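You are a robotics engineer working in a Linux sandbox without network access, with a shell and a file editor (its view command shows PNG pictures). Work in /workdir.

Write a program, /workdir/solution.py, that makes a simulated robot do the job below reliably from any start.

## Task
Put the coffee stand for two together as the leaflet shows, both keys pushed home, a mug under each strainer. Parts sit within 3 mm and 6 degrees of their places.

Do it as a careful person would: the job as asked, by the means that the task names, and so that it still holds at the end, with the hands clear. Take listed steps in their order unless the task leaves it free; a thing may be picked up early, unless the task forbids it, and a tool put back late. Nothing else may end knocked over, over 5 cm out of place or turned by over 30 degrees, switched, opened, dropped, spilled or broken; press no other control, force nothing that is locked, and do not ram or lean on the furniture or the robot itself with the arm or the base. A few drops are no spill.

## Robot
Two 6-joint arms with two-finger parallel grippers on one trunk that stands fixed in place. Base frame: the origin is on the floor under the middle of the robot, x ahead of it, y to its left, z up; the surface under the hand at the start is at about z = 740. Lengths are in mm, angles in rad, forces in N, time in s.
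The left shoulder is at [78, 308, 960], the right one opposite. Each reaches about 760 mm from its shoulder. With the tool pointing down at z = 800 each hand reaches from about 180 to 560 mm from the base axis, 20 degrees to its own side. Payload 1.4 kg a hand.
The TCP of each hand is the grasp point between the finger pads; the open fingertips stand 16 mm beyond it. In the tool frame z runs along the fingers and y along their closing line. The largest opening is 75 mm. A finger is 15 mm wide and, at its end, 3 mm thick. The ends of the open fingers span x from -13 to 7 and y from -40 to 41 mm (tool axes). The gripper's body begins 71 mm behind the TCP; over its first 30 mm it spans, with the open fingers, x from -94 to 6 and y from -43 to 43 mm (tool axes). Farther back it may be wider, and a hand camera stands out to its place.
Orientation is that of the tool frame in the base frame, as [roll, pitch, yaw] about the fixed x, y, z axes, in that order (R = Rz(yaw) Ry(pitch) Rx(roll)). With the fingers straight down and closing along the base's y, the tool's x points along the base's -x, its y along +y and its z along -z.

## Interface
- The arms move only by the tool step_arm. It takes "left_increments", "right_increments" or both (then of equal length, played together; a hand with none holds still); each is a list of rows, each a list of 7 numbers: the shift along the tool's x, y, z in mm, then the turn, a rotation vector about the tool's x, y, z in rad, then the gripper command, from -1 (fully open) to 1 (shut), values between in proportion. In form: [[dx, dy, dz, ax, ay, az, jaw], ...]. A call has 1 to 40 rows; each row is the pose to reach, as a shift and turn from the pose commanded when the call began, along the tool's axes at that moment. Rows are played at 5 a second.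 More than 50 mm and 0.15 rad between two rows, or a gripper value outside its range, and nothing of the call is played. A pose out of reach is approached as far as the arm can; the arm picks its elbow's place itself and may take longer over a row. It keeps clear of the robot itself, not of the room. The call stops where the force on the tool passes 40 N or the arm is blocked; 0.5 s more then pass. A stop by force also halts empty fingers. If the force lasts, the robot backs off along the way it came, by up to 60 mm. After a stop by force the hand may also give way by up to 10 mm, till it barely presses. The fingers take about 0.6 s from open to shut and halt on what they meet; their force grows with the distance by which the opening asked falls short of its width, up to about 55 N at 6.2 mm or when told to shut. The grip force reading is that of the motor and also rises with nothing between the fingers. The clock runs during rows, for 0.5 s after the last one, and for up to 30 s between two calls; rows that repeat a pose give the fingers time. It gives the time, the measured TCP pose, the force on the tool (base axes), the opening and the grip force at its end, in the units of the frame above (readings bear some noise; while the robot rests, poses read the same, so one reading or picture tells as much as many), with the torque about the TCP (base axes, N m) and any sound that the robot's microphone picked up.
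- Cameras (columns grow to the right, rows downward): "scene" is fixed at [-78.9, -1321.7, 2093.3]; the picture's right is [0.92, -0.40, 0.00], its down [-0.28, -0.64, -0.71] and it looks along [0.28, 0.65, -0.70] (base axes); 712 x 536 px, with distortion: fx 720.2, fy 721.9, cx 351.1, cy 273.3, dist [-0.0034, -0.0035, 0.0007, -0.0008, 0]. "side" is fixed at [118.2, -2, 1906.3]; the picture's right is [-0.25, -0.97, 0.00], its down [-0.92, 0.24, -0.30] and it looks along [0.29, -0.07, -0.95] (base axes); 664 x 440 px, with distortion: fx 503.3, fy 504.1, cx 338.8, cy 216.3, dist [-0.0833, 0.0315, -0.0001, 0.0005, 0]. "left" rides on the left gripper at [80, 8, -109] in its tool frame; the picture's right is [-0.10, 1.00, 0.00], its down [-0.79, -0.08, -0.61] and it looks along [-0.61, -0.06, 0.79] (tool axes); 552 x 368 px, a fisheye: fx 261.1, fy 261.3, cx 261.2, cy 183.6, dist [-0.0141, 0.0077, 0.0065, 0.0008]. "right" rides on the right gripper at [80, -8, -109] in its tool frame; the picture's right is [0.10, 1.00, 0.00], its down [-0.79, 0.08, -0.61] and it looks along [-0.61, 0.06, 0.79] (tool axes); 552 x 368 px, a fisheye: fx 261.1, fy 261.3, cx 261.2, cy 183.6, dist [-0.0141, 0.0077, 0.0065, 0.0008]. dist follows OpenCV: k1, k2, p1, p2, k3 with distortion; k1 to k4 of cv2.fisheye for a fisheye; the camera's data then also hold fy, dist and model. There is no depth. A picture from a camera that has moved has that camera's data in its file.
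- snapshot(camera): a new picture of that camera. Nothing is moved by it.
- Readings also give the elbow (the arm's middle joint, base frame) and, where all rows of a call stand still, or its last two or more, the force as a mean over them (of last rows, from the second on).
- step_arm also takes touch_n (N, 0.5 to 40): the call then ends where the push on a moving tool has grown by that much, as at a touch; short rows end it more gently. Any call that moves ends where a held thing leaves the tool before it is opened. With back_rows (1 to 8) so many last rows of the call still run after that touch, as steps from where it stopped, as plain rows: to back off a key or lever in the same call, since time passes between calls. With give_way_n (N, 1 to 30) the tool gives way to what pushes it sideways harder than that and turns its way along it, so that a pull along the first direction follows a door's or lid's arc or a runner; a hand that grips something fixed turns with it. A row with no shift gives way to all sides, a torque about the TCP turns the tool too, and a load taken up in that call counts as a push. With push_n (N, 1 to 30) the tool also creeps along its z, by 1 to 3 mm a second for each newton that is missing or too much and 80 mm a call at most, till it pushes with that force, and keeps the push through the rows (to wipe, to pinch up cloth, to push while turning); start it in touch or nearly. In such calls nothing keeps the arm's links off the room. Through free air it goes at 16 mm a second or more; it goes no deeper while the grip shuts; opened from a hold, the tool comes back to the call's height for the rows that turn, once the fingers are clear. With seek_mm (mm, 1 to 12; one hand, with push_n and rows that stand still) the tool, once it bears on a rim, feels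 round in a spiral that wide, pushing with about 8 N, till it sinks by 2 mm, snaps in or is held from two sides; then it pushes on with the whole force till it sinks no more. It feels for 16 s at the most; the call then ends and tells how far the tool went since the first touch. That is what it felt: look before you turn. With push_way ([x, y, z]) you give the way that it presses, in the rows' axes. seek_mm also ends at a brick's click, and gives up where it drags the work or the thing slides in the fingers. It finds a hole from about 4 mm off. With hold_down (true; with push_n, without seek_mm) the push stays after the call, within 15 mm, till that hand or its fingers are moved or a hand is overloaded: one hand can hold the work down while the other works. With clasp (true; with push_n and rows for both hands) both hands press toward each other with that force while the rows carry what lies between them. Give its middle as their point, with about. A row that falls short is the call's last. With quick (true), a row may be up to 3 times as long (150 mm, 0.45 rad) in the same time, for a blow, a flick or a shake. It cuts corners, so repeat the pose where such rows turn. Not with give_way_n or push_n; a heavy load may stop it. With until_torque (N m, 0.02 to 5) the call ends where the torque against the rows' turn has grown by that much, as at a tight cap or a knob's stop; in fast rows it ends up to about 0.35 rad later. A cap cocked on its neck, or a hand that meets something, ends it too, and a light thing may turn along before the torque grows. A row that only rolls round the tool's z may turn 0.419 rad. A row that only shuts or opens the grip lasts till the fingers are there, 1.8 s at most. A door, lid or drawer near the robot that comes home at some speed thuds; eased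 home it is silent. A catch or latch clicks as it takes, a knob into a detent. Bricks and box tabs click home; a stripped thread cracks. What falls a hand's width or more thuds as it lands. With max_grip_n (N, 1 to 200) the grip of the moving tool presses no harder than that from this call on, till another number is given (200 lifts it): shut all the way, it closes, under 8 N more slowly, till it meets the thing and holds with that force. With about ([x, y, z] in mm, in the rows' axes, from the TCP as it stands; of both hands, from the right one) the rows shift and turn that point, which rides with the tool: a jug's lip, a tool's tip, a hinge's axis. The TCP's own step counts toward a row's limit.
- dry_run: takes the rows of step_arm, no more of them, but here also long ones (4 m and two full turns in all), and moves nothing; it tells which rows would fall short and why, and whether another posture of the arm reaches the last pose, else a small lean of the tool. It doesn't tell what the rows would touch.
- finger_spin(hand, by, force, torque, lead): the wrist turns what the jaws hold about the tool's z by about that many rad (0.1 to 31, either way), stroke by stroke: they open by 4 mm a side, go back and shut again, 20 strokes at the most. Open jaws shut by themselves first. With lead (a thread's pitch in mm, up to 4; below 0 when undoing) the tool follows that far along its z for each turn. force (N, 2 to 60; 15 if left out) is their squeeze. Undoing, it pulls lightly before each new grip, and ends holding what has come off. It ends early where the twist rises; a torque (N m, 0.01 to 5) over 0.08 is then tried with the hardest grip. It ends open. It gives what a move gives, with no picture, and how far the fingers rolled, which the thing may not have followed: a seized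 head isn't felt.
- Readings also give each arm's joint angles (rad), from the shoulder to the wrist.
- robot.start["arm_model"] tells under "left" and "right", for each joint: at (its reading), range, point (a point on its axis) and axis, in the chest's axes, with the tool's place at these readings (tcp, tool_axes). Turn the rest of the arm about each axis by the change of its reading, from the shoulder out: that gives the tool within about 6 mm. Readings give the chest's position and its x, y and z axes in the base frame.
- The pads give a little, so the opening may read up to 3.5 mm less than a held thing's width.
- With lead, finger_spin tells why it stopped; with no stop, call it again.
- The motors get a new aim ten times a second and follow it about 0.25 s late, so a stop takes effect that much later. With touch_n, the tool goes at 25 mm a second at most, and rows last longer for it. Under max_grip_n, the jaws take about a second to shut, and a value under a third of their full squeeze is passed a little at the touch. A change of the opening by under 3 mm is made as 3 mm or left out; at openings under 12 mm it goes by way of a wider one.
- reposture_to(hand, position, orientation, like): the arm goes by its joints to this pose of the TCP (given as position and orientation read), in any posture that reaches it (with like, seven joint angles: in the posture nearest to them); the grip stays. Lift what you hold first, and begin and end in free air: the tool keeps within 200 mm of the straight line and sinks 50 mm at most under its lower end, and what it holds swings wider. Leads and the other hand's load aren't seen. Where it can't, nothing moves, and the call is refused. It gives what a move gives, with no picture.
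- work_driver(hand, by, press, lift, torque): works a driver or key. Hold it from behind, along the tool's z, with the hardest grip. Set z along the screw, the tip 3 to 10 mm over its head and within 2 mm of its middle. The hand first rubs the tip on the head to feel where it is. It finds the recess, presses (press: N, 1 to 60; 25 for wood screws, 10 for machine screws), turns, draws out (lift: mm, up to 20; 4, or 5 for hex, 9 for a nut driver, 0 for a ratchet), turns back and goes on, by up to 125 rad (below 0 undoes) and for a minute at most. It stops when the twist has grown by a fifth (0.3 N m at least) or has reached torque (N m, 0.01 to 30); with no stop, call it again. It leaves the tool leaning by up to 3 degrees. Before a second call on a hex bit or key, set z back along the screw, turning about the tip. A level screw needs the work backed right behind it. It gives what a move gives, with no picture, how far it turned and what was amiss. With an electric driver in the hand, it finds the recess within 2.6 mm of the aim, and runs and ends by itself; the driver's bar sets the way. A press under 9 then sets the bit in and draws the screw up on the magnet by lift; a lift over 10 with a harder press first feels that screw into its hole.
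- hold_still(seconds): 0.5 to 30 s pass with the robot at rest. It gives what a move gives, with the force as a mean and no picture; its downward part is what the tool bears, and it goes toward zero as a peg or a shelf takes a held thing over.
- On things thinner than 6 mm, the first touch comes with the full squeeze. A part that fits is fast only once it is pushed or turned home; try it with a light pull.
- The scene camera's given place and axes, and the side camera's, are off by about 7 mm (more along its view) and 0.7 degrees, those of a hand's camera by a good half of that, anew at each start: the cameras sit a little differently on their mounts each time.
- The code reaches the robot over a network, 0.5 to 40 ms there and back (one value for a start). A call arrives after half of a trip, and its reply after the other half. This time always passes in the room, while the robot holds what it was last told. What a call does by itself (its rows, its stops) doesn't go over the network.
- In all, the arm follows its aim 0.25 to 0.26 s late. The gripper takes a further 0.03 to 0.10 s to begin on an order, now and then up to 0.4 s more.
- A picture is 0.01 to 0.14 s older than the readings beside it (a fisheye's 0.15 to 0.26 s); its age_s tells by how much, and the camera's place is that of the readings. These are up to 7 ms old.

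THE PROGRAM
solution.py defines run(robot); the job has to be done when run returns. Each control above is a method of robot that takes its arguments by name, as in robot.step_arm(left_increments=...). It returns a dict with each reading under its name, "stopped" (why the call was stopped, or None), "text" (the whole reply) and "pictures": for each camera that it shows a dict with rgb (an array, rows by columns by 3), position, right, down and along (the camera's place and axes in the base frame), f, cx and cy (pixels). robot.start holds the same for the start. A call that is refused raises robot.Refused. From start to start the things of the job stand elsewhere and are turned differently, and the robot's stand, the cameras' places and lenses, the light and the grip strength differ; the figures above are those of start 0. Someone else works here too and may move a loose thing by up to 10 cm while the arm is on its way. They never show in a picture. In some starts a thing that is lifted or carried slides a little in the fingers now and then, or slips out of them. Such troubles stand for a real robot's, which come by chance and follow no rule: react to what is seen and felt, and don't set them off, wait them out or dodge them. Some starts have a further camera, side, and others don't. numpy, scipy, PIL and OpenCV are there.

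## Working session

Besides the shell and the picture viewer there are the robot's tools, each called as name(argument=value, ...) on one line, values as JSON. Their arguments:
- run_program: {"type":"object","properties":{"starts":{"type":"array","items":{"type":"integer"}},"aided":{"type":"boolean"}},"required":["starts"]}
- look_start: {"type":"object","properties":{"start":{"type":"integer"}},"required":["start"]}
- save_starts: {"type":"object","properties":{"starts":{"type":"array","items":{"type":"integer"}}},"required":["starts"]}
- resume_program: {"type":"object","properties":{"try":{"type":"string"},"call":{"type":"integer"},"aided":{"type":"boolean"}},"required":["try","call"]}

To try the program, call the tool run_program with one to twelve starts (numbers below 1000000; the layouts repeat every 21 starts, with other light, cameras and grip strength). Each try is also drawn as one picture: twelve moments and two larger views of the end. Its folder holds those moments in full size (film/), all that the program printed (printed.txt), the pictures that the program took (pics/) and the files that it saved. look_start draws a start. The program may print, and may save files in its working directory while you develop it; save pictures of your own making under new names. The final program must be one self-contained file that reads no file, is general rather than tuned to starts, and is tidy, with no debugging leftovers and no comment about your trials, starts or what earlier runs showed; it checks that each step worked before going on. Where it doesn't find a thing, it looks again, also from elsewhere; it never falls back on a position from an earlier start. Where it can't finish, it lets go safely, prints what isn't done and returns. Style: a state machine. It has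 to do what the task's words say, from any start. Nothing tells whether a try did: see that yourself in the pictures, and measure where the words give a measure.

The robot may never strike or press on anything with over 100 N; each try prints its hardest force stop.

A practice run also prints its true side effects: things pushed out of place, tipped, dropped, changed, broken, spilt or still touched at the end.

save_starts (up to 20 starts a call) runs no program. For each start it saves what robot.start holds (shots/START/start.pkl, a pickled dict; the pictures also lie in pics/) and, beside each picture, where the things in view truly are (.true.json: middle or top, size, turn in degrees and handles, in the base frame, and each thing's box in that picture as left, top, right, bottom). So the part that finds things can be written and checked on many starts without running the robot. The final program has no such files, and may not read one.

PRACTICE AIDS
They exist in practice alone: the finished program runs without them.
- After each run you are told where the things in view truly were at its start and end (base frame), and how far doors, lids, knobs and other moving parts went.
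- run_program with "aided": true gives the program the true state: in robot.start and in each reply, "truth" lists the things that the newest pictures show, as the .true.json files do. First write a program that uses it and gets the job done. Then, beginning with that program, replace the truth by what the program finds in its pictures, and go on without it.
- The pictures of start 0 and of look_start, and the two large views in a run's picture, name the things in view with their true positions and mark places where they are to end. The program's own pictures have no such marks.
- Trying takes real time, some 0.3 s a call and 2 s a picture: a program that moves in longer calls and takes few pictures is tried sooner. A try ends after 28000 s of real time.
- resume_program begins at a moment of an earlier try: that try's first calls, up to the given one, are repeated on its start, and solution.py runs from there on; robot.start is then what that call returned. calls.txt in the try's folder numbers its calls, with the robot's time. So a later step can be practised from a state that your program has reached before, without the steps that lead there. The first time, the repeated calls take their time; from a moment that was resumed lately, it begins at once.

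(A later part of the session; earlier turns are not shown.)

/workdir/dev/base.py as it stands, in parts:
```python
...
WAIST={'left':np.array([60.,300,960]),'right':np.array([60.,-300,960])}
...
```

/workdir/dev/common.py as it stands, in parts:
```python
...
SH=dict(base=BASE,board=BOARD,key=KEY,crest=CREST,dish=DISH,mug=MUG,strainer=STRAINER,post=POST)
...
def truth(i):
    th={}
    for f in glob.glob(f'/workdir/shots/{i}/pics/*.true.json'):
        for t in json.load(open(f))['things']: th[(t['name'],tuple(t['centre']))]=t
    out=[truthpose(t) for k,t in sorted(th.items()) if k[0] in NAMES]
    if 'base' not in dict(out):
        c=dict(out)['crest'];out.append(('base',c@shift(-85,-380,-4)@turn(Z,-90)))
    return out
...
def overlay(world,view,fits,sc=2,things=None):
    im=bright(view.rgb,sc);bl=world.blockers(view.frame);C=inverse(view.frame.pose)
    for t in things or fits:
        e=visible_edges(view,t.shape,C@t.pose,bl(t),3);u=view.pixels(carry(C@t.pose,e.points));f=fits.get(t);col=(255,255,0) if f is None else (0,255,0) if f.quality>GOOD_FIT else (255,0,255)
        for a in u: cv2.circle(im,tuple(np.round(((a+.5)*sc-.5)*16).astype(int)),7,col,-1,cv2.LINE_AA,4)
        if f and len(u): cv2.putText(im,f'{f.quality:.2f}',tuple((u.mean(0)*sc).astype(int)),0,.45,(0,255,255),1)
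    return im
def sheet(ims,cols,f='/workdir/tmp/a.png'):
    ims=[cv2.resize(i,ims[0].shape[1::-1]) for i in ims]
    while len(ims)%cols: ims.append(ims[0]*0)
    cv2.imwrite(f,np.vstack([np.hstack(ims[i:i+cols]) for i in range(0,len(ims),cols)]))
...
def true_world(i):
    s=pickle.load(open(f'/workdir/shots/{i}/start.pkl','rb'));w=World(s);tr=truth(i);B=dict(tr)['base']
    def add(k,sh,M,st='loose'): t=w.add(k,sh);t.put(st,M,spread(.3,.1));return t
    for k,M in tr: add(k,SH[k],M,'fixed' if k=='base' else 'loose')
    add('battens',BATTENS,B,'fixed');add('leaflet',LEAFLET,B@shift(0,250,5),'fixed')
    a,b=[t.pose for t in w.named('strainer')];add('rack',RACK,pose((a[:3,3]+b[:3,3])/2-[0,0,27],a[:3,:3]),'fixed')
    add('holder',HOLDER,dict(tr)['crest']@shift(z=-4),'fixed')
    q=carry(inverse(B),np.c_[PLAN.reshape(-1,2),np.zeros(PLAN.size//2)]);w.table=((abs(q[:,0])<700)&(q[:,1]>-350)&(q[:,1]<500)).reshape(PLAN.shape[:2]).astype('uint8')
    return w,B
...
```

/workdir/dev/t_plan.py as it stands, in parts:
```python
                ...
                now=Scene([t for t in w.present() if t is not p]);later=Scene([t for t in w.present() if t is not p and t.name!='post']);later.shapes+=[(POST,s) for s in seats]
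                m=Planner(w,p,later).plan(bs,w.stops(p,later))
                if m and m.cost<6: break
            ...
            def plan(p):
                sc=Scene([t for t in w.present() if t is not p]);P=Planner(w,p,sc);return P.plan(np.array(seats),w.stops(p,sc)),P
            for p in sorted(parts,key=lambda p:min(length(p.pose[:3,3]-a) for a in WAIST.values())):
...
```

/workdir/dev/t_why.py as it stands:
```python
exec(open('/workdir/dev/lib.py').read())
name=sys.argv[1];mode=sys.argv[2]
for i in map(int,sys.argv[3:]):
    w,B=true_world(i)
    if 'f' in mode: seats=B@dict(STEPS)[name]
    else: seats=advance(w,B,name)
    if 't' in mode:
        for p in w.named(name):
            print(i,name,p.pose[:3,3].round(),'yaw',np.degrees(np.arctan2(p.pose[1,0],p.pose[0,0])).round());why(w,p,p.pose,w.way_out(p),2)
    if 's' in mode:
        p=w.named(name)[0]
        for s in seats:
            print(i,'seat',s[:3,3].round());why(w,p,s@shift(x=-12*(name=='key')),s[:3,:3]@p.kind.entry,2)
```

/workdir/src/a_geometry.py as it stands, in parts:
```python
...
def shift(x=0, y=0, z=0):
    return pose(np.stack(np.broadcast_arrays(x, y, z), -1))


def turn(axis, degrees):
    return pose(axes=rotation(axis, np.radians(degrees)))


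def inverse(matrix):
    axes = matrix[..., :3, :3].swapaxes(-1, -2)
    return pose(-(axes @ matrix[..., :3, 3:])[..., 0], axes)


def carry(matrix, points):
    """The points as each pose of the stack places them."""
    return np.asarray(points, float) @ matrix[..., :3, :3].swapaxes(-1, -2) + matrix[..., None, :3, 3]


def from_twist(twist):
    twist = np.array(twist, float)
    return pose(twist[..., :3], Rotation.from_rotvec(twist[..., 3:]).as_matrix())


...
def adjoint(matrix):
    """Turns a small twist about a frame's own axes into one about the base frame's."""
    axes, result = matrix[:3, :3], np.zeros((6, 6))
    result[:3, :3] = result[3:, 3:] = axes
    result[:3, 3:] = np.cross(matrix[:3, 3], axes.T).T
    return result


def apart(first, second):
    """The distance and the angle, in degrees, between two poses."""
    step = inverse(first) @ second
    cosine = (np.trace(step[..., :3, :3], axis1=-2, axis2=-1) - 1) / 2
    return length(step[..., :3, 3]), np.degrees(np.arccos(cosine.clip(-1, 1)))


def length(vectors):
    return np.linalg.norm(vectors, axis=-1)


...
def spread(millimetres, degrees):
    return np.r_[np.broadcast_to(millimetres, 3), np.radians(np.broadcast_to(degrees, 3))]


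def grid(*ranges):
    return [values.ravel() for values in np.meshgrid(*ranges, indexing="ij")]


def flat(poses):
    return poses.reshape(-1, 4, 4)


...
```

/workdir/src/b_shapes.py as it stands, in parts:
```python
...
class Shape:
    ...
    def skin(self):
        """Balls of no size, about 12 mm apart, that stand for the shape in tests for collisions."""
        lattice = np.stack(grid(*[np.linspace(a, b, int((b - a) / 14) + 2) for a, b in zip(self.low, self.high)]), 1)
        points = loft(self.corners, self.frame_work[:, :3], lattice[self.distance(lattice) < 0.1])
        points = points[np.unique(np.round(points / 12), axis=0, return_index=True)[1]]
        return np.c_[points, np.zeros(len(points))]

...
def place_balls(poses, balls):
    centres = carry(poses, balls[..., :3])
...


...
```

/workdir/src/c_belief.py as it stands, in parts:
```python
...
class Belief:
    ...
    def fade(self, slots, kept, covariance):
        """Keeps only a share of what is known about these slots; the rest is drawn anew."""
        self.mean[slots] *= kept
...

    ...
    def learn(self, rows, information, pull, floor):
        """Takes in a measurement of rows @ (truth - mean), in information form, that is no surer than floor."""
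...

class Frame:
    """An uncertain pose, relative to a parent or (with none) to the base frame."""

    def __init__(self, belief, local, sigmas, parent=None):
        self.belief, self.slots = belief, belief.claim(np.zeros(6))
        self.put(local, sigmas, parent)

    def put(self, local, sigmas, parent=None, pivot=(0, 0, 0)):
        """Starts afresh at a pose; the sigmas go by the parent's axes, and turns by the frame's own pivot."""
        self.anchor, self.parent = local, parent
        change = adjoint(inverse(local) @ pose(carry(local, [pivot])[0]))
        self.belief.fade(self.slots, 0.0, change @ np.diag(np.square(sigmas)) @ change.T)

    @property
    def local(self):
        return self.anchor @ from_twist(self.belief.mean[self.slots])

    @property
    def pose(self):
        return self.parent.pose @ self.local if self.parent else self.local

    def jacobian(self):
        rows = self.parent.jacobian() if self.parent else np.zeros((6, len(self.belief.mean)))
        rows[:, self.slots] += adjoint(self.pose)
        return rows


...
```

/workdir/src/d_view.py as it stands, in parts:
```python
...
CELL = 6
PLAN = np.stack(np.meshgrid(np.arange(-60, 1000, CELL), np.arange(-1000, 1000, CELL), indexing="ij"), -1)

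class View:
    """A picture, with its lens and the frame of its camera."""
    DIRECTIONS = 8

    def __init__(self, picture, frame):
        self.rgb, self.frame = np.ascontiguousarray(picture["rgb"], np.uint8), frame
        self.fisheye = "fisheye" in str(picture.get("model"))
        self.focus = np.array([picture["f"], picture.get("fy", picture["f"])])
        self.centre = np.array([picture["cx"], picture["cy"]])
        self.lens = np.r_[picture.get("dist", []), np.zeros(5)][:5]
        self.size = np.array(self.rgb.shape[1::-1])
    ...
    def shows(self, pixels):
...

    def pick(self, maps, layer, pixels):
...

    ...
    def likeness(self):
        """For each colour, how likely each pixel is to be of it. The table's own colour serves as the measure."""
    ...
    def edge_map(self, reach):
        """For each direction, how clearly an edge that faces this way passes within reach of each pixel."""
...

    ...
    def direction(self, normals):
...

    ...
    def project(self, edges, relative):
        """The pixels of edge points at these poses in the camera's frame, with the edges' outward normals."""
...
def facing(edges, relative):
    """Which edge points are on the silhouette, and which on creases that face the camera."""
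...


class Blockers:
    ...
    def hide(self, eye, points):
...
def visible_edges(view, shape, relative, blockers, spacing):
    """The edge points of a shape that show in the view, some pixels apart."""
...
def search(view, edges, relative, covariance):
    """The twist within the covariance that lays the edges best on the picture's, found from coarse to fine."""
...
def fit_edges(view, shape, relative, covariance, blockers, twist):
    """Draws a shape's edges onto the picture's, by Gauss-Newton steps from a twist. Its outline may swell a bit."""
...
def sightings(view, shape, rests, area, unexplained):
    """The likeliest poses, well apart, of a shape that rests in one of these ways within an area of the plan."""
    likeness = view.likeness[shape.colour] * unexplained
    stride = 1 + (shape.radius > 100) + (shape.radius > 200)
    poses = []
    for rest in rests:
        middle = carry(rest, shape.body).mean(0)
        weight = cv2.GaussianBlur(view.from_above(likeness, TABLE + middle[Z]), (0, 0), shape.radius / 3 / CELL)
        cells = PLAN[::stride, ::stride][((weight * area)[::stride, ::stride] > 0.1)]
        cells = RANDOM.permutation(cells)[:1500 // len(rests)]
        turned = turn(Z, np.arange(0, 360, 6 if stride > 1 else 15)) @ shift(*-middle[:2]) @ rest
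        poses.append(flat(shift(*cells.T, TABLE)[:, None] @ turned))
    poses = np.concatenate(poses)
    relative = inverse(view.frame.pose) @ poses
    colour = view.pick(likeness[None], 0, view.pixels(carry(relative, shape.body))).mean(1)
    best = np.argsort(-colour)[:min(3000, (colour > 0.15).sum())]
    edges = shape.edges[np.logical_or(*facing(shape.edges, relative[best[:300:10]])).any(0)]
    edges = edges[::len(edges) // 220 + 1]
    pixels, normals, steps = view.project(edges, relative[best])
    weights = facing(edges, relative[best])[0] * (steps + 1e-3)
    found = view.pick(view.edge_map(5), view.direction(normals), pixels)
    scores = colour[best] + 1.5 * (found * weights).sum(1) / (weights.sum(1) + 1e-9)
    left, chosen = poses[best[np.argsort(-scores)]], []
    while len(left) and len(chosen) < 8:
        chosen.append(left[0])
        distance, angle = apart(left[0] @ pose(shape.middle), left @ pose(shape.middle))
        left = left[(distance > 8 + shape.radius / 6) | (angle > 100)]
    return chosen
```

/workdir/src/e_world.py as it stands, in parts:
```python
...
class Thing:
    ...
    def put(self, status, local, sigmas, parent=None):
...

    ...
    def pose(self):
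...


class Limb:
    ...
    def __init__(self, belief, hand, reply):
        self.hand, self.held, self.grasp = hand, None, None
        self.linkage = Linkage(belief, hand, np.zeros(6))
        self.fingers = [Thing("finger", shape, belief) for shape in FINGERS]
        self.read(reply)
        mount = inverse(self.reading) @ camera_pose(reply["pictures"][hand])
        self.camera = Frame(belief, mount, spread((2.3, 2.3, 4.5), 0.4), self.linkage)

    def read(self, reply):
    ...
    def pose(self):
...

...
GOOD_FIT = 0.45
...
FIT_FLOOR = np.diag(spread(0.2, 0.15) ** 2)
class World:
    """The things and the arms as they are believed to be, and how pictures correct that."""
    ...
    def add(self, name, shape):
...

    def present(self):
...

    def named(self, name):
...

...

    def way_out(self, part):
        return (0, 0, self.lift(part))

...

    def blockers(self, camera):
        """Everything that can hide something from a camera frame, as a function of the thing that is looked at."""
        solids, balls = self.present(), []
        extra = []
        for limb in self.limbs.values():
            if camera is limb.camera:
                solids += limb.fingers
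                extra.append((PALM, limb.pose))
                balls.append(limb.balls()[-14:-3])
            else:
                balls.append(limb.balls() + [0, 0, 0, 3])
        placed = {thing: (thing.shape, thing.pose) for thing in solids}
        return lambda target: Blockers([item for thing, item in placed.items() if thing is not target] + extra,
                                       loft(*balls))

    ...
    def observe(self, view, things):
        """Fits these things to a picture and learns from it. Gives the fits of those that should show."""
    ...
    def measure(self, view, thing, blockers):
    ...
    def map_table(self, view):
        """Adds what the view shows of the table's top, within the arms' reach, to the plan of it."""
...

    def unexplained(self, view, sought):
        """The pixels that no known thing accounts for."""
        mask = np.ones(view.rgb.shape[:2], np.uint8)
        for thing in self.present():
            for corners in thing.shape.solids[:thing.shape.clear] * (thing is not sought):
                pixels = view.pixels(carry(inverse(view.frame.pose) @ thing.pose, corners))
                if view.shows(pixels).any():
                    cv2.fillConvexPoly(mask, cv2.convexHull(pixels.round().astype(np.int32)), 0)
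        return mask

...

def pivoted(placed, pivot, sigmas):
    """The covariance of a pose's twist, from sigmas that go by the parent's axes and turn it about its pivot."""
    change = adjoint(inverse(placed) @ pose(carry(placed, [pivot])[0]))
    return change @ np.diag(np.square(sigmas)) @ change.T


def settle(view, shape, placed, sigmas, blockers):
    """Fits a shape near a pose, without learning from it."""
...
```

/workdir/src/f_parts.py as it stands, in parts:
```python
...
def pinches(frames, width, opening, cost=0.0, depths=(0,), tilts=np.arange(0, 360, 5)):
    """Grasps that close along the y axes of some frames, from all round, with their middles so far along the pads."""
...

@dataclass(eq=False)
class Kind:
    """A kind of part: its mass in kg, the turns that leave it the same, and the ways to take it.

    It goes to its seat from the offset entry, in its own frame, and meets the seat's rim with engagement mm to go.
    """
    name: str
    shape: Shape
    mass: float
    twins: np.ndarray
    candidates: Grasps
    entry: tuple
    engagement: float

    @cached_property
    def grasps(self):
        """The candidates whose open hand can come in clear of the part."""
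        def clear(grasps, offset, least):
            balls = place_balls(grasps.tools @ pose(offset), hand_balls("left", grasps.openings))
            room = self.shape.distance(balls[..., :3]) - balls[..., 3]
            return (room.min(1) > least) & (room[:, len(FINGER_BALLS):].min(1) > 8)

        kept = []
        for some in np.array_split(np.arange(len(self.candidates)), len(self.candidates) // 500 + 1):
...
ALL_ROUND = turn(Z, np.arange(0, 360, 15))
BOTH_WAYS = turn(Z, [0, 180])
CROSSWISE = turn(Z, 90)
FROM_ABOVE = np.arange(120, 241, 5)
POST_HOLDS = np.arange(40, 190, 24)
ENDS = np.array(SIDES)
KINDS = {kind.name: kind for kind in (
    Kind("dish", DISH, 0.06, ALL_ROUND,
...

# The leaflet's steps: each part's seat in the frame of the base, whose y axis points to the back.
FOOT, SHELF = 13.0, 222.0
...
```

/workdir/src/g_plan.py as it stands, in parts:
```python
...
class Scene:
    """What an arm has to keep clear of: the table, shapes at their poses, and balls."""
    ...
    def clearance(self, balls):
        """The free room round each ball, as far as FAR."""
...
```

```bash
cd /workdir; export OMP_NUM_THREADS=1 OPENBLAS_NUM_THREADS=1
python3 - <<'EOF'
p='/workdir/src/e_world.py';s=open(p).read()
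a=s.index('    def unexplained(');
s=s[:a]+'''    def unexplained(self, view):
        """The pixels that no known thing accounts for."""
        mask = np.ones(view.rgb.shape[:2], np.uint8)
        for thing in self.present():
            for corners in thing.shape.solids[:thing.shape.clear]:
                pixels = view.pixels(carry(inverse(view.frame.pose) @ thing.pose, corners))
                if view.shows(pixels).any():
                    cv2.fillConvexPoly(mask, cv2.convexHull(pixels.round().astype(np.int32)), 0)
        return mask

    def find(self, view, thing, rests, least):
        """Searches a picture for a missing thing, and takes it as found where a sighting has the least merit."""
        shape, blockers, mask = thing.shape, self.blockers(view.frame)(thing), self.unexplained(view)
        play = spread((5, 5, 5), (1, 1, 6)) if thing.name in ("board", "leaflet") else spread((5, 5, 0.4), (0.2, 0.2, 6))
        best = least, None, None
        for placed in sightings(view, shape, rests, self.table, mask):
            placed, fit = settle(view, shape, placed, play, blockers)
            if fit.quality > GOOD_FIT:
                best = max(best, (merit(view, shape, placed, fit, blockers, mask), placed, fit), key=lambda b: b[0])
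        if best[2]:
            thing.put("loose", best[1], play * [12, 12, 1, 1, 1, 1])
            self.belief.learn(self.relative(view, thing)[1], best[2].information, np.zeros(6), FIT_FLOOR)
            thing.merit = best[0]
        return bool(best[2])

    def turn_right(self, view, thing):
        """Turns a thing to that one of its lookalike poses which a picture bears out best. Tells by how much."""
        blockers, turns = self.blockers(view.frame)(thing), thing.kind.lookalikes
        relative = inverse(view.frame.pose) @ thing.pose
        support = []
        for placed in relative @ turns:
            edges = visible_edges(view, thing.shape, placed, blockers, 0.3)
            pixels, normals, steps = view.project(edges, placed)
            support.append(steps @ (view.pick(view.edge_map(3), view.direction(normals), pixels) - 0.4))
        best = np.argmax(support)
        others = np.array(support)[apart(turns[best], turns)[1] > 20]
        if apart(turns[best], pose())[1] > 7:
            thing.put(thing.status, thing.frame.local @ turns[best], spread((3, 3, 1), (0.5, 0.5, 4)), thing.frame.parent)
            self.measure(view, thing, blockers)
        return support[best] - others.max(initial=-np.inf)


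def settle(view, shape, placed, sigmas, blockers):
    """Fits a shape near a pose, without learning from it."""
    relative, covariance = inverse(view.frame.pose) @ placed, pivoted(placed, shape.middle, sigmas)
    start = search(view, visible_edges(view, shape, relative, blockers, 3), relative, covariance)
    fit = fit_edges(view, shape, relative, covariance, blockers, start)
    return placed @ from_twist(fit.twist), fit


def merit(view, shape, placed, fit, blockers, unexplained):
    """How strongly a view bears out a fitted shape: by its edges, its colour, and the table's colour round it."""
    camera, points = view.frame.pose, carry(placed, shape.body)
    pixels = view.pixels(carry(inverse(camera), points))
    seen = view.shows(pixels) & ~blockers.hide(camera[:3, 3], points)
    relative = inverse(camera) @ placed
    edges = visible_edges(view, shape, relative, blockers, 3)
    outline, normals, _ = view.project(edges[facing(edges, relative)[0]], relative)
    if not seen.any() or not len(outline):
        return 0
    colour = view.pick((view.likeness[shape.colour] * unexplained)[None], 0, pixels[seen]).mean()
    around = view.pick(view.likeness["table"][None], 0, outline + 5 * normals).mean()
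    return np.sqrt(seen.mean()) * fit.quality * min(1, colour / 0.6) * min(1, 0.2 + around / 0.35)
'''
a=s.index('    def way_out(');b=s.index('    def blockers(')
s=s[:a]+'''    def stops(self, part):
        """Where a part can be put down for a while: a strainer in the rack, others on free spots of the table."""
        others = [thing for thing in self.present() if thing is not part and thing.status != "held"]
        if part.name == "strainer":
            stops = flat(self.named("rack")[0].pose @ shift(ENDS * 47.5, 0, 27)[:, None] @ ALL_ROUND)
            scene = Scene([thing for thing in others if thing.name != "rack"])
            return stops[scene.clearance(place_balls(stops, part.shape.skin)).min(1) > 4]
        if part.name == "crest":
            return flat(pose())[:0]
        free = self.table.copy()
        for corners in [carry(thing.pose, thing.shape.corners) for thing in others] + TRUNK.solids:
            cv2.fillConvexPoly(free, cv2.convexHull(cells(corners)[:, ::-1].copy()), 0)
        room = cv2.distanceTransform(free, cv2.DIST_L2, 5) * CELL
        rest = part.kind.rests[0]
        rest = shift(*-carry(rest, [part.shape.middle])[0, :2]) @ rest
        near = np.min([length(PLAN - waist[:2]) for waist in WAIST.values()], 0) < 540
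        spots = RANDOM.permutation(PLAN[(room > 40) & near])[:8000]
        stops = shift(*spots.T, TABLE) @ turn(Z, RANDOM.uniform(0, 360, len(spots))) @ rest
        rows, columns = cells(carry(stops, part.shape.skin[::3, :3])).T
        return stops[room[rows, columns].min(0) > 28][:260]

'''+s[b:]
open(p,'w').write(s)
p='/workdir/src/c_belief.py';s=open(p).read()
s=s.replace('''class Frame:''','''def pivoted(placed, pivot, sigmas):
    """The covariance of a pose's twist, from sigmas that go by its parent's axes and turn it about its pivot."""
    change = adjoint(inverse(placed) @ pose(carry(placed, [pivot])[0]))
    return change @ np.diag(np.square(sigmas)) @ change.T


class Frame:''')
s=s.replace('''        """Starts afresh at a pose; the sigmas go by the parent's axes, and turns by the frame's own pivot."""
        self.anchor, self.parent = local, parent
        change = adjoint(inverse(local) @ pose(carry(local, [pivot])[0]))
        self.belief.fade(self.slots, 0.0, change @ np.diag(np.square(sigmas)) @ change.T)
''','''        self.anchor, self.parent = local, parent
        self.belief.fade(self.slots, 0.0, pivoted(local, pivot, sigmas))
''')
open(p,'w').write(s)
p='/workdir/src/d_view.py';s=open(p).read()
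s=s.replace('''

class View:''','''

def cells(points):
    """The row and column of the plan at which each point lies."""
    return np.int32(((points[..., :2] - PLAN[0, 0]) / CELL + 0.5).clip(0, np.subtract(PLAN.shape[:2], 1)))


class View:''')
s=s.replace("cells = PLAN[::stride, ::stride][((weight * area)[::stride, ::stride] > 0.1)]\n        cells = RANDOM.permutation(cells)[:1500 // len(rests)]","weight = (weight * area)[::stride, ::stride].ravel()\n        spots = PLAN[::stride, ::stride].reshape(-1, 2)[np.argsort(-weight)[:min(1500 // len(rests), (weight > 0.06).sum())]]").replace("shift(*cells.T, TABLE)","shift(*spots.T, TABLE)")
s=s.replace('''    best = np.argsort(-colour)[:min(3000, (colour > 0.15).sum())]
''','''    best = np.argsort(-colour)[:min(3000, (colour > 0.15).sum())]
    if not len(best):
        return []
''')
open(p,'w').write(s)
p='/workdir/src/f_parts.py';s=open(p).read()
a=s.index('@dataclass(eq=False)');b=s.index('    @cached_property\n    def grasps')
s=s[:a]+'''@dataclass(eq=False)
class Kind:
    """A kind of part."""
    name: str
    shape: Shape
    mass: float              # in kg
    rests: np.ndarray        # how it may lie over the table's top; the usual way comes first
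    twins: np.ndarray        # the turns that leave it the same
    lookalikes: np.ndarray   # the turns that leave it nearly the same
    entry: tuple             # where it sets out for its seat, in its own frame
    engagement: float        # how far it still has to go when it meets the seat's rim
    candidates: Grasps

'''+s[b:]
a=s.index('KINDS = {');b=s.index("# The leaflet's steps")
s=s[:a]+'''SAME = pose()[None]
ANY_WAY = turn(Z, np.arange(0, 360, 5))
KINDS = {kind.name: kind for kind in (
    Kind("dish", DISH, 0.06, rests=SAME, twins=ALL_ROUND, lookalikes=SAME, entry=(0, 0, 22), engagement=3,
         candidates=pinches(shift(z=14) @ ALL_ROUND[:12], 70, 75, 0, (8, 11))
         + pinches(ALL_ROUND @ shift(0, 33, 13), 4, 26, 1.5, (10,), FROM_ABOVE)),
    Kind("mug", MUG, 0.08, rests=SAME, twins=SAME, lookalikes=ANY_WAY, entry=(0, 0, 30), engagement=13,
         candidates=pinches(shift(z=[38, 50])[:, None] @ ALL_ROUND[:12], 55, 73)
         + pinches(ALL_ROUND @ shift(0, 26, 56), 4, 26, 1.5, (6,), FROM_ABOVE)),
    Kind("post", POST, 0.12, rests=shift(z=9) @ turn(Y, [-90]), twins=BOTH_WAYS,
         lookalikes=shift(z=[0, 215]) @ turn(X, [0, 180]), entry=(0, 0, 36), engagement=20,
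         candidates=pinches(shift(z=POST_HOLDS), 50, 68, np.abs(POST_HOLDS - 112) / 120, (10, 13))
         + pinches(shift(z=POST_HOLDS) @ CROSSWISE, 18, 45, np.abs(POST_HOLDS - 112) / 120)),
    Kind("board", BOARD, 0.18, rests=shift(z=[0, 12]), twins=SAME, lookalikes=BOTH_WAYS, entry=(0, 0, 55), engagement=39,
         candidates=pinches(shift(z=7) @ CROSSWISE, 40, 60, 0, (4, 8, 13))
         + pinches(shift(ENDS * 125.5, 0, 7) @ CROSSWISE, 65, 75, 1.5, (4, 8, 13))
         + pinches(shift(*grid(ENDS * CUP_X, ENDS * 46, [7])), 18, 42, 1.5, (4, 8, 13))),
    Kind("key", KEY, 0.01, rests=SAME, twins=SAME, lookalikes=BOTH_WAYS, entry=(-30, 0, 1), engagement=20,
         candidates=pinches(shift([-16, -20], 0, 12), 18, 36, [0, 0.2], (6, 10))
         + pinches(shift(-16, 0, 12) @ turn(Z, [-42, 42]), 24, 42, 1.5, (6, 10))
         + pinches(shift(z=5) @ CROSSWISE, 48, 66, 2, (12, 14))
         + pinches(shift(4, 0, 7), 8, 28, 0.7, (10, 13))),
    Kind("crest", CREST, 0.02, rests=shift(z=[4]), twins=BOTH_WAYS, lookalikes=SAME, entry=(0, 0, 30), engagement=16,
         candidates=pinches(shift([0, -20, 20, -32, 32], 0, [54, 48, 48, 34, 34]), 8, 30, [0, 0.2, 0.2, 0.5, 0.5], (0, 7))),
    Kind("strainer", STRAINER, 0.03, rests=shift(z=[27]), twins=SAME, lookalikes=ANY_WAY, entry=(0, 0, 88), engagement=40,
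         candidates=pinches(shift(0, [-60, -72], 84)[:, None] @ turn(Y, np.arange(0, 180, 10)) @ CROSSWISE, 12, 36, 0,
                            (6,), np.arange(0, 360, 10))))}

'''+s[b:]
open(p,'w').write(s)
EOF
sed -i 's/w.stops(p,later)/w.stops(p)/g; s/w.stops(p,sc)/w.stops(p)/' dev/t_plan.py; sed -i 's/w.way_out(p)/(0,0,w.lift(p))/' dev/t_why.py
cat > dev/t_det.py <<'EOF'
exec(open('/workdir/dev/lib.py').read())
SH['leaflet']=LEAFLET
cams=sys.argv[1].split(',');ims=[]
for i in (map(int,sys.argv[2:]) if sys.argv[2:] else range(20)):
    s=pickle.load(open(f'/workdir/shots/{i}/start.pkl','rb'));w=World(s);tr=truth(i);t0=time.time()
    vs=[View(s['pictures'][c],w.cameras[c]) for c in cams]
    for k in 'base leaflet board post post dish dish mug mug crest strainer strainer key key'.split(): w.add(k,SH[k])
    for v in vs:
        w.map_table(v);w.observe(v,w.present())
        for t in w.things:
            if t.status=='missing': w.find(v,t,t.kind.rests if t.kind else SAME,0.15)
    txt=''
    for t in w.things:
        k=t.name
        if t.status=='missing': txt+=f' {k[:3]}:-- ';continue
        txt+=f' {k[:3]}:{t.merit:.2f}'
        if k=='leaflet': 
            q=inverse(dict(tr)['base'])@t.pose
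            if length(q[:3,3]-[0,270,0])>110 or apart(q,pose())[1]>30: txt+=f'[{q[:3,3].round()}]'
            continue
        m=pose(t.shape.middle);d,a=min([apart(M@m,t.pose@m) if k!='dish' else (apart(M,t.pose)[0],0) for n,M in tr if n==k])
        txt+=(f'[d{d:.0f}]' if d>60 else '')
    print(i,'%.0fs'%(time.time()-t0),txt,flush=True)
    for v in vs: ims.append(overlay(w,v,{},1.4,w.present()))
if sys.argv[2:]: sheet(ims,2)
EOF
(timeout 550 python3 dev/t_det.py scene > tmp/d1.txt 2>&1 &  timeout 550 python3 dev/t_det.py side > tmp/d2.txt 2>&1; wait); cat tmp/d1.txt; echo; cat tmp/d2.txt
```

```text
0 9s  bas:0.23 lea:0.84 boa:0.70 pos:0.80 pos:0.69 dis:0.81 dis:0.75 mug:0.75 mug:--  cre:0.60 str:--  str:--  key:--  key:-- 
1 9s  bas:--  lea:0.81 boa:0.71 pos:0.49 pos:0.24[d670] dis:0.76 dis:0.67 mug:0.78[d68] mug:0.76 cre:0.65 str:--  str:--  key:0.77 key:0.75
2 10s  bas:0.77 lea:0.78 boa:0.73 pos:0.81 pos:0.72 dis:0.78 dis:0.72 mug:0.76 mug:0.73 cre:0.53 str:0.80 str:0.76 key:0.84 key:-- 
3 9s  bas:0.52 lea:0.89[[-108.  241.   10.]] boa:0.77 pos:0.74 pos:0.72 dis:0.77 dis:0.76 mug:0.83 mug:0.68 cre:0.66 str:--  str:--  key:0.88 key:0.83
4 10s  bas:0.72 lea:0.74 boa:0.75 pos:0.58 pos:0.30 dis:0.79 dis:0.76 mug:0.78 mug:0.78 cre:0.58 str:0.36[d851] str:--  key:0.82 key:0.32
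5 9s  bas:--  lea:0.71 boa:0.60 pos:0.75 pos:--  dis:0.84 dis:0.79 mug:0.77 mug:0.71 cre:0.63 str:--  str:--  key:0.83 key:0.80
6 10s  bas:0.78 lea:0.73 boa:0.73 pos:0.76 pos:0.73 dis:0.81 dis:0.73 mug:0.81 mug:0.82 cre:0.59 str:0.81 str:0.73 key:0.44 key:-- 
7 10s  bas:0.84 lea:0.75 boa:0.75 pos:0.82 pos:0.78 dis:0.84 dis:0.23[d555] mug:0.81 mug:0.80 cre:0.53 str:0.80 str:0.74 key:0.52[d332] key:-- 
8 10s  bas:0.72 lea:0.74 boa:0.60 pos:0.58 pos:0.47 dis:0.63 dis:0.64 mug:0.55 mug:0.49 cre:0.71 str:--  str:--  key:0.83 key:0.78
9 9s  bas:0.49 lea:0.85 boa:0.64 pos:0.78 pos:0.73 dis:0.56 dis:0.36 mug:0.69 mug:0.28 cre:0.81 str:--  str:--  key:0.83 key:0.79
10 10s  bas:0.82 lea:0.44[[-97. 374.  -6.]] boa:0.69 pos:0.77 pos:0.65 dis:0.84 dis:0.81 mug:0.69 mug:0.64 cre:0.66 str:--  str:--  key:0.89 key:0.82
11 10s  bas:0.69 lea:0.83 boa:0.62 pos:0.81 pos:0.70 dis:0.79 dis:0.56 mug:0.87 mug:0.49 cre:0.52 str:--  str:--  key:0.89 key:0.84
12 11s  bas:0.76 lea:0.76[[-132.  258.   10.]] boa:0.71 pos:0.76 pos:0.68 dis:0.74 dis:0.71 mug:0.73 mug:0.64 cre:0.51 str:0.79 str:0.75 key:--  key:-- 
13 10s  bas:0.77 lea:0.72 boa:0.51 pos:0.76 pos:0.60 dis:0.83 dis:0.41[d242] mug:0.81 mug:0.67 cre:0.37 str:--  str:--  key:0.56[d1027] key:0.86
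14 9s  bas:0.56 lea:0.39[[656. 103.  -4.]] boa:0.49 pos:0.62 pos:0.58 dis:0.71 dis:0.72 mug:0.72 mug:0.72 cre:0.52 str:0.79 str:0.78 key:0.82 key:0.70
15 10s  bas:0.76 lea:0.80 boa:0.77 pos:0.83 pos:0.80 dis:0.75 dis:0.77 mug:0.75 mug:0.73 cre:0.55 str:0.81 str:0.81 key:0.54[d509] key:0.50[d384]
16 10s  bas:0.79 lea:0.83 boa:0.55 pos:0.73 pos:0.70 dis:0.76 dis:0.65 mug:0.66 mug:0.37 cre:0.66 str:--  str:--  key:0.83 key:0.81
17 9s  bas:0.42 lea:0.75 boa:0.63 pos:0.72 pos:0.65 dis:0.57 dis:--  mug:0.68 mug:--  cre:0.57 str:--  str:--  key:0.81 key:0.79
18 10s  bas:0.74 lea:0.81 boa:0.74 pos:0.85 pos:0.76 dis:0.68 dis:0.41 mug:0.88 mug:0.70 cre:0.32 str:--  str:--  key:0.84 key:0.84
19 10s  bas:0.54 lea:0.78 boa:0.54 pos:0.82 pos:0.69 dis:0.84 dis:0.25[d182] mug:0.78 mug:0.82 cre:0.54 str:--  str:--  key:0.88 key:0.75

0 9s  bas:0.82 lea:0.90 boa:0.65 pos:0.72 pos:0.63 dis:0.86 dis:0.60 mug:0.68 mug:0.68 cre:0.66 str:--  str:--  key:0.88 key:0.80
1 8s  bas:0.76 lea:0.83 boa:0.75 pos:0.79 pos:0.66 dis:0.80 dis:0.76 mug:0.69 mug:0.66 cre:0.68 str:--  str:--  key:0.85 key:0.77
2 8s  bas:0.54 lea:0.82 boa:0.71 pos:0.71 pos:--  dis:0.77 dis:0.73 mug:0.32 mug:--  cre:0.67 str:--  str:--  key:0.80 key:0.77
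3 8s  bas:0.82 lea:0.88[[-115.  260.   10.]] boa:0.71 pos:0.65 pos:0.63 dis:0.78 dis:0.75 mug:0.69 mug:0.65 cre:0.55 str:0.22[d229] str:--  key:0.82 key:0.56
4 8s  bas:0.72 lea:0.81 boa:0.70 pos:0.77 pos:0.67 dis:0.81 dis:0.73 mug:0.75 mug:--  cre:0.57 str:--  str:--  key:0.89 key:0.88
5 8s  bas:0.78 lea:0.87 boa:0.69 pos:0.68 pos:0.68 dis:0.75 dis:0.40 mug:0.76 mug:0.20 cre:0.81 str:--  str:--  key:0.83 key:0.78
6 7s  bas:0.71 lea:0.83 boa:0.68 pos:0.64 pos:0.62 dis:0.81 dis:0.78 mug:0.72 mug:0.38 cre:--  str:--  str:--  key:0.75 key:0.26[d552]
7 9s  bas:0.83 lea:0.84 boa:0.64 pos:0.62 pos:0.60 dis:0.89 dis:0.83 mug:0.59 mug:0.59 cre:0.61 str:--  str:--  key:0.86 key:0.76
8 8s  bas:0.51 lea:0.83 boa:0.69 pos:0.37 pos:0.26 dis:0.81 dis:0.19[d223] mug:0.41 mug:0.30 cre:0.62 str:--  str:--  key:0.38[d607] key:0.38[d573]
9 9s  bas:0.66 lea:0.91 boa:0.77 pos:0.73 pos:0.73 dis:0.83 dis:0.80 mug:0.69 mug:0.59 cre:0.68 str:--  str:--  key:0.87 key:0.70
10 8s  bas:0.64 lea:0.83 boa:0.69 pos:0.81 pos:0.66 dis:0.80 dis:0.78 mug:0.66 mug:0.45 cre:0.52 str:--  str:--  key:0.86 key:0.86
11 9s  bas:0.67 lea:0.38[[297. 585.   3.]] boa:0.74 pos:0.64 pos:0.56 dis:0.68 dis:0.50 mug:0.63 mug:0.52 cre:0.60 str:--  str:--  key:0.53[d171] key:0.20[d164]
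12 9s  bas:0.64 lea:0.72[[-132.  257.   -2.]] boa:0.70 pos:0.65 pos:0.52 dis:0.64 dis:0.21[d582] mug:0.62 mug:0.49 cre:0.28 str:--  str:--  key:0.83 key:0.77
13 8s  bas:0.41[d112] lea:0.90 boa:0.70 pos:0.74 pos:0.65 dis:0.81 dis:0.60 mug:0.36 mug:--  cre:0.85 str:--  str:--  key:0.89 key:0.89
14 9s  bas:0.66 lea:0.90 boa:0.65 pos:0.66 pos:0.62 dis:0.81 dis:0.70 mug:0.62 mug:0.57 cre:0.56 str:--  str:--  key:0.81 key:0.76
15 7s  bas:0.66 lea:0.94 boa:0.74 pos:0.72 pos:0.70 dis:0.54 dis:0.46 mug:0.28 mug:--  cre:0.67 str:--  str:--  key:0.25[d283] key:-- 
16 7s  bas:0.57 lea:0.80 boa:0.69 pos:0.66 pos:0.56 dis:0.80 dis:0.79 mug:0.66 mug:--  cre:0.53 str:--  str:--  key:0.77 key:0.76
17 7s  bas:0.80 lea:0.92 boa:0.69 pos:0.51 pos:0.47 dis:0.73 dis:0.64 mug:0.44 mug:0.37 cre:0.64 str:--  str:--  key:0.80 key:0.77
18 9s  bas:0.56 lea:0.81 boa:0.66 pos:0.69 pos:0.58 dis:0.81 dis:0.80 mug:0.64 mug:0.59 cre:0.68 str:--  str:--  key:0.82 key:0.55[d479]
19 9s  bas:--  lea:0.86 boa:0.72 pos:0.74 pos:0.71 dis:0.85 dis:0.84 mug:0.53 mug:0.39 cre:0.78 str:--  str:--  key:0.39[d501] key:0.85
```

```bash
cd /workdir; ls runs runs/007*; head -12 runs/007*/calls.txt | cut -c1-220; cat dev/base.py | sed -n 1,200p | grep -n "def \|text\|stopped" | head -40; cat dev/mk.sh; python3 - <<'EOF'
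import pickle
s=pickle.load(open('/workdir/shots/0/start.pkl','rb'));print(s.keys());print(s['arm_model']['left'])
EOF
```

```text
runs:
002_start2
003_start2
004_start12
005_start12
006_start12
007_start12

runs/007_start12:
calls.txt
film
film.png
log.pkl
pics
printed.txt
solution.py
1 2.2 s step_arm
2 4.7 s step_arm
3 7.3 s step_arm
4 8.0 s step_arm
5 9.0 s step_arm
6 10.1 s step_arm
7 11.5 s step_arm
8 13.0 s step_arm
9 14.2 s step_arm
10 15.3 s step_arm
11 16.5 s step_arm
12 17.6 s step_arm
4:def rv(v): return Rot.from_rotvec(v).as_matrix()
5:def vr(R): return Rot.from_matrix(R).as_rotvec()
6:def T(p=(0,0,0),R=None):
10:def inv(M): return T(-M[:3,:3].T@M[:3,3],M[:3,:3].T)
11:def Rz(a): return rv([0,0,np.radians(a)])
12:def Ry(a): return rv([0,np.radians(a),0])
13:def Rx(a): return rv([np.radians(a),0,0])
15:def tool(p,yaw=0,pitch=0,roll=0): return T(p,Rz(yaw)@Ry(-pitch)@DOWN@Rz(roll))
16:def read(r,h): return T(r[h+'_position'],Rot.from_euler('xyz',r[h+'_orientation']).as_matrix())
18:    def __init__(s,m):
24:    def fk(s,q,jac=False):
33:    def ik(s,G,q=None):
44:    def __init__(s,robot,h):
46:    def q(s): return np.array(s.last[s.h+'_joint angles'])[[0,1,3,4,5,6]]
47:    def pose(s): return read(s.last,s.h)
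48:    def rows(s,G,step=35,ang=.12,hold=0):
51:    def go(s,G,step=35,ang=.12,hold=0,**kw):
55:    def err(s):
58:    def __init__(s,p):
61:    def pix(s,X):
68:    def proj(s,X): return s.pix((np.asarray(X,float)-s.T[:3,3])@s.T[:3,:3])
69:    def ray(s,uv):
80:    def hit(s,uv,z):
84:def rots(a,ax):
88:def fk(h,q,pts=False):
96:def ik(h,M):
105:def jgo(A,G,hold=2,speed=1.,**kw):
113:        if A.last['stopped']: print('STOP',A.last['stopped']);A.cmd=A.pose();break
117:def hpts(M): return HANDPTS@M[...,:3,:3].swapaxes(-1,-2)+M[...,None,:3,3]
#!/bin/bash
# usage: mk.sh files... -> solution.py
cd /workdir/dev; cat "$@" > ../solution.py
dict_keys(['stopped', 'text', 'clock', 'left_position', 'left_orientation', 'left_contact_force', 'left_moment', 'left_finger_gap', 'left_gripper_force', 'left_joint angles', 'left_elbow', 'right_position', 'right_orientation', 'right_contact_force', 'right_moment', 'right_finger_gap', 'right_gripper_force', 'right_joint angles', 'right_elbow', 'chest position', 'chest axes', 'pictures', 'arm_model'])
{'at': [-0.41748, 0.09599, 0.0, 1.77919, 1.26449, 1.58127, -0.41905], 'range': [[-2.58309, 3.01942], [-1.53589, 2.05949], [0.0, 0.0], [0.03491, 3.05433], [-1.53589, 1.53589], [0.03491, 3.10669], [-2.05949, 2.05949]], 'point': [[60.0, 300.0, -40.9], [78.3, 308.1, 0.0], [78.3, 308.1, 0.0], [101.4, 318.3, 262.8], [331.5, 420.4, 246.6], [367.8, 436.5, 172.7], [331.6, 420.8, 137.3]], 'axis': [[0.0, 0.0, -1.0], [-0.4054, 0.9141, 0.0], [0.0, 0.0, 0.0], [-0.4054, 0.9141, 0.0], [-0.4054, 0.9141, 0.0], [0.9141, 0.4054, 0.002], [0.0024, -0.0103, 0.9999]], 'slides': [False, False, False, False, False, False, False], 'tcp': [287.3, 422.3, 6.4], 'tool_axes': [[-1.0, 0.0016, 0.0024], [0.0016, 0.9999, 0.0103], [-0.0024, 0.0103, -0.9999]]}
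```

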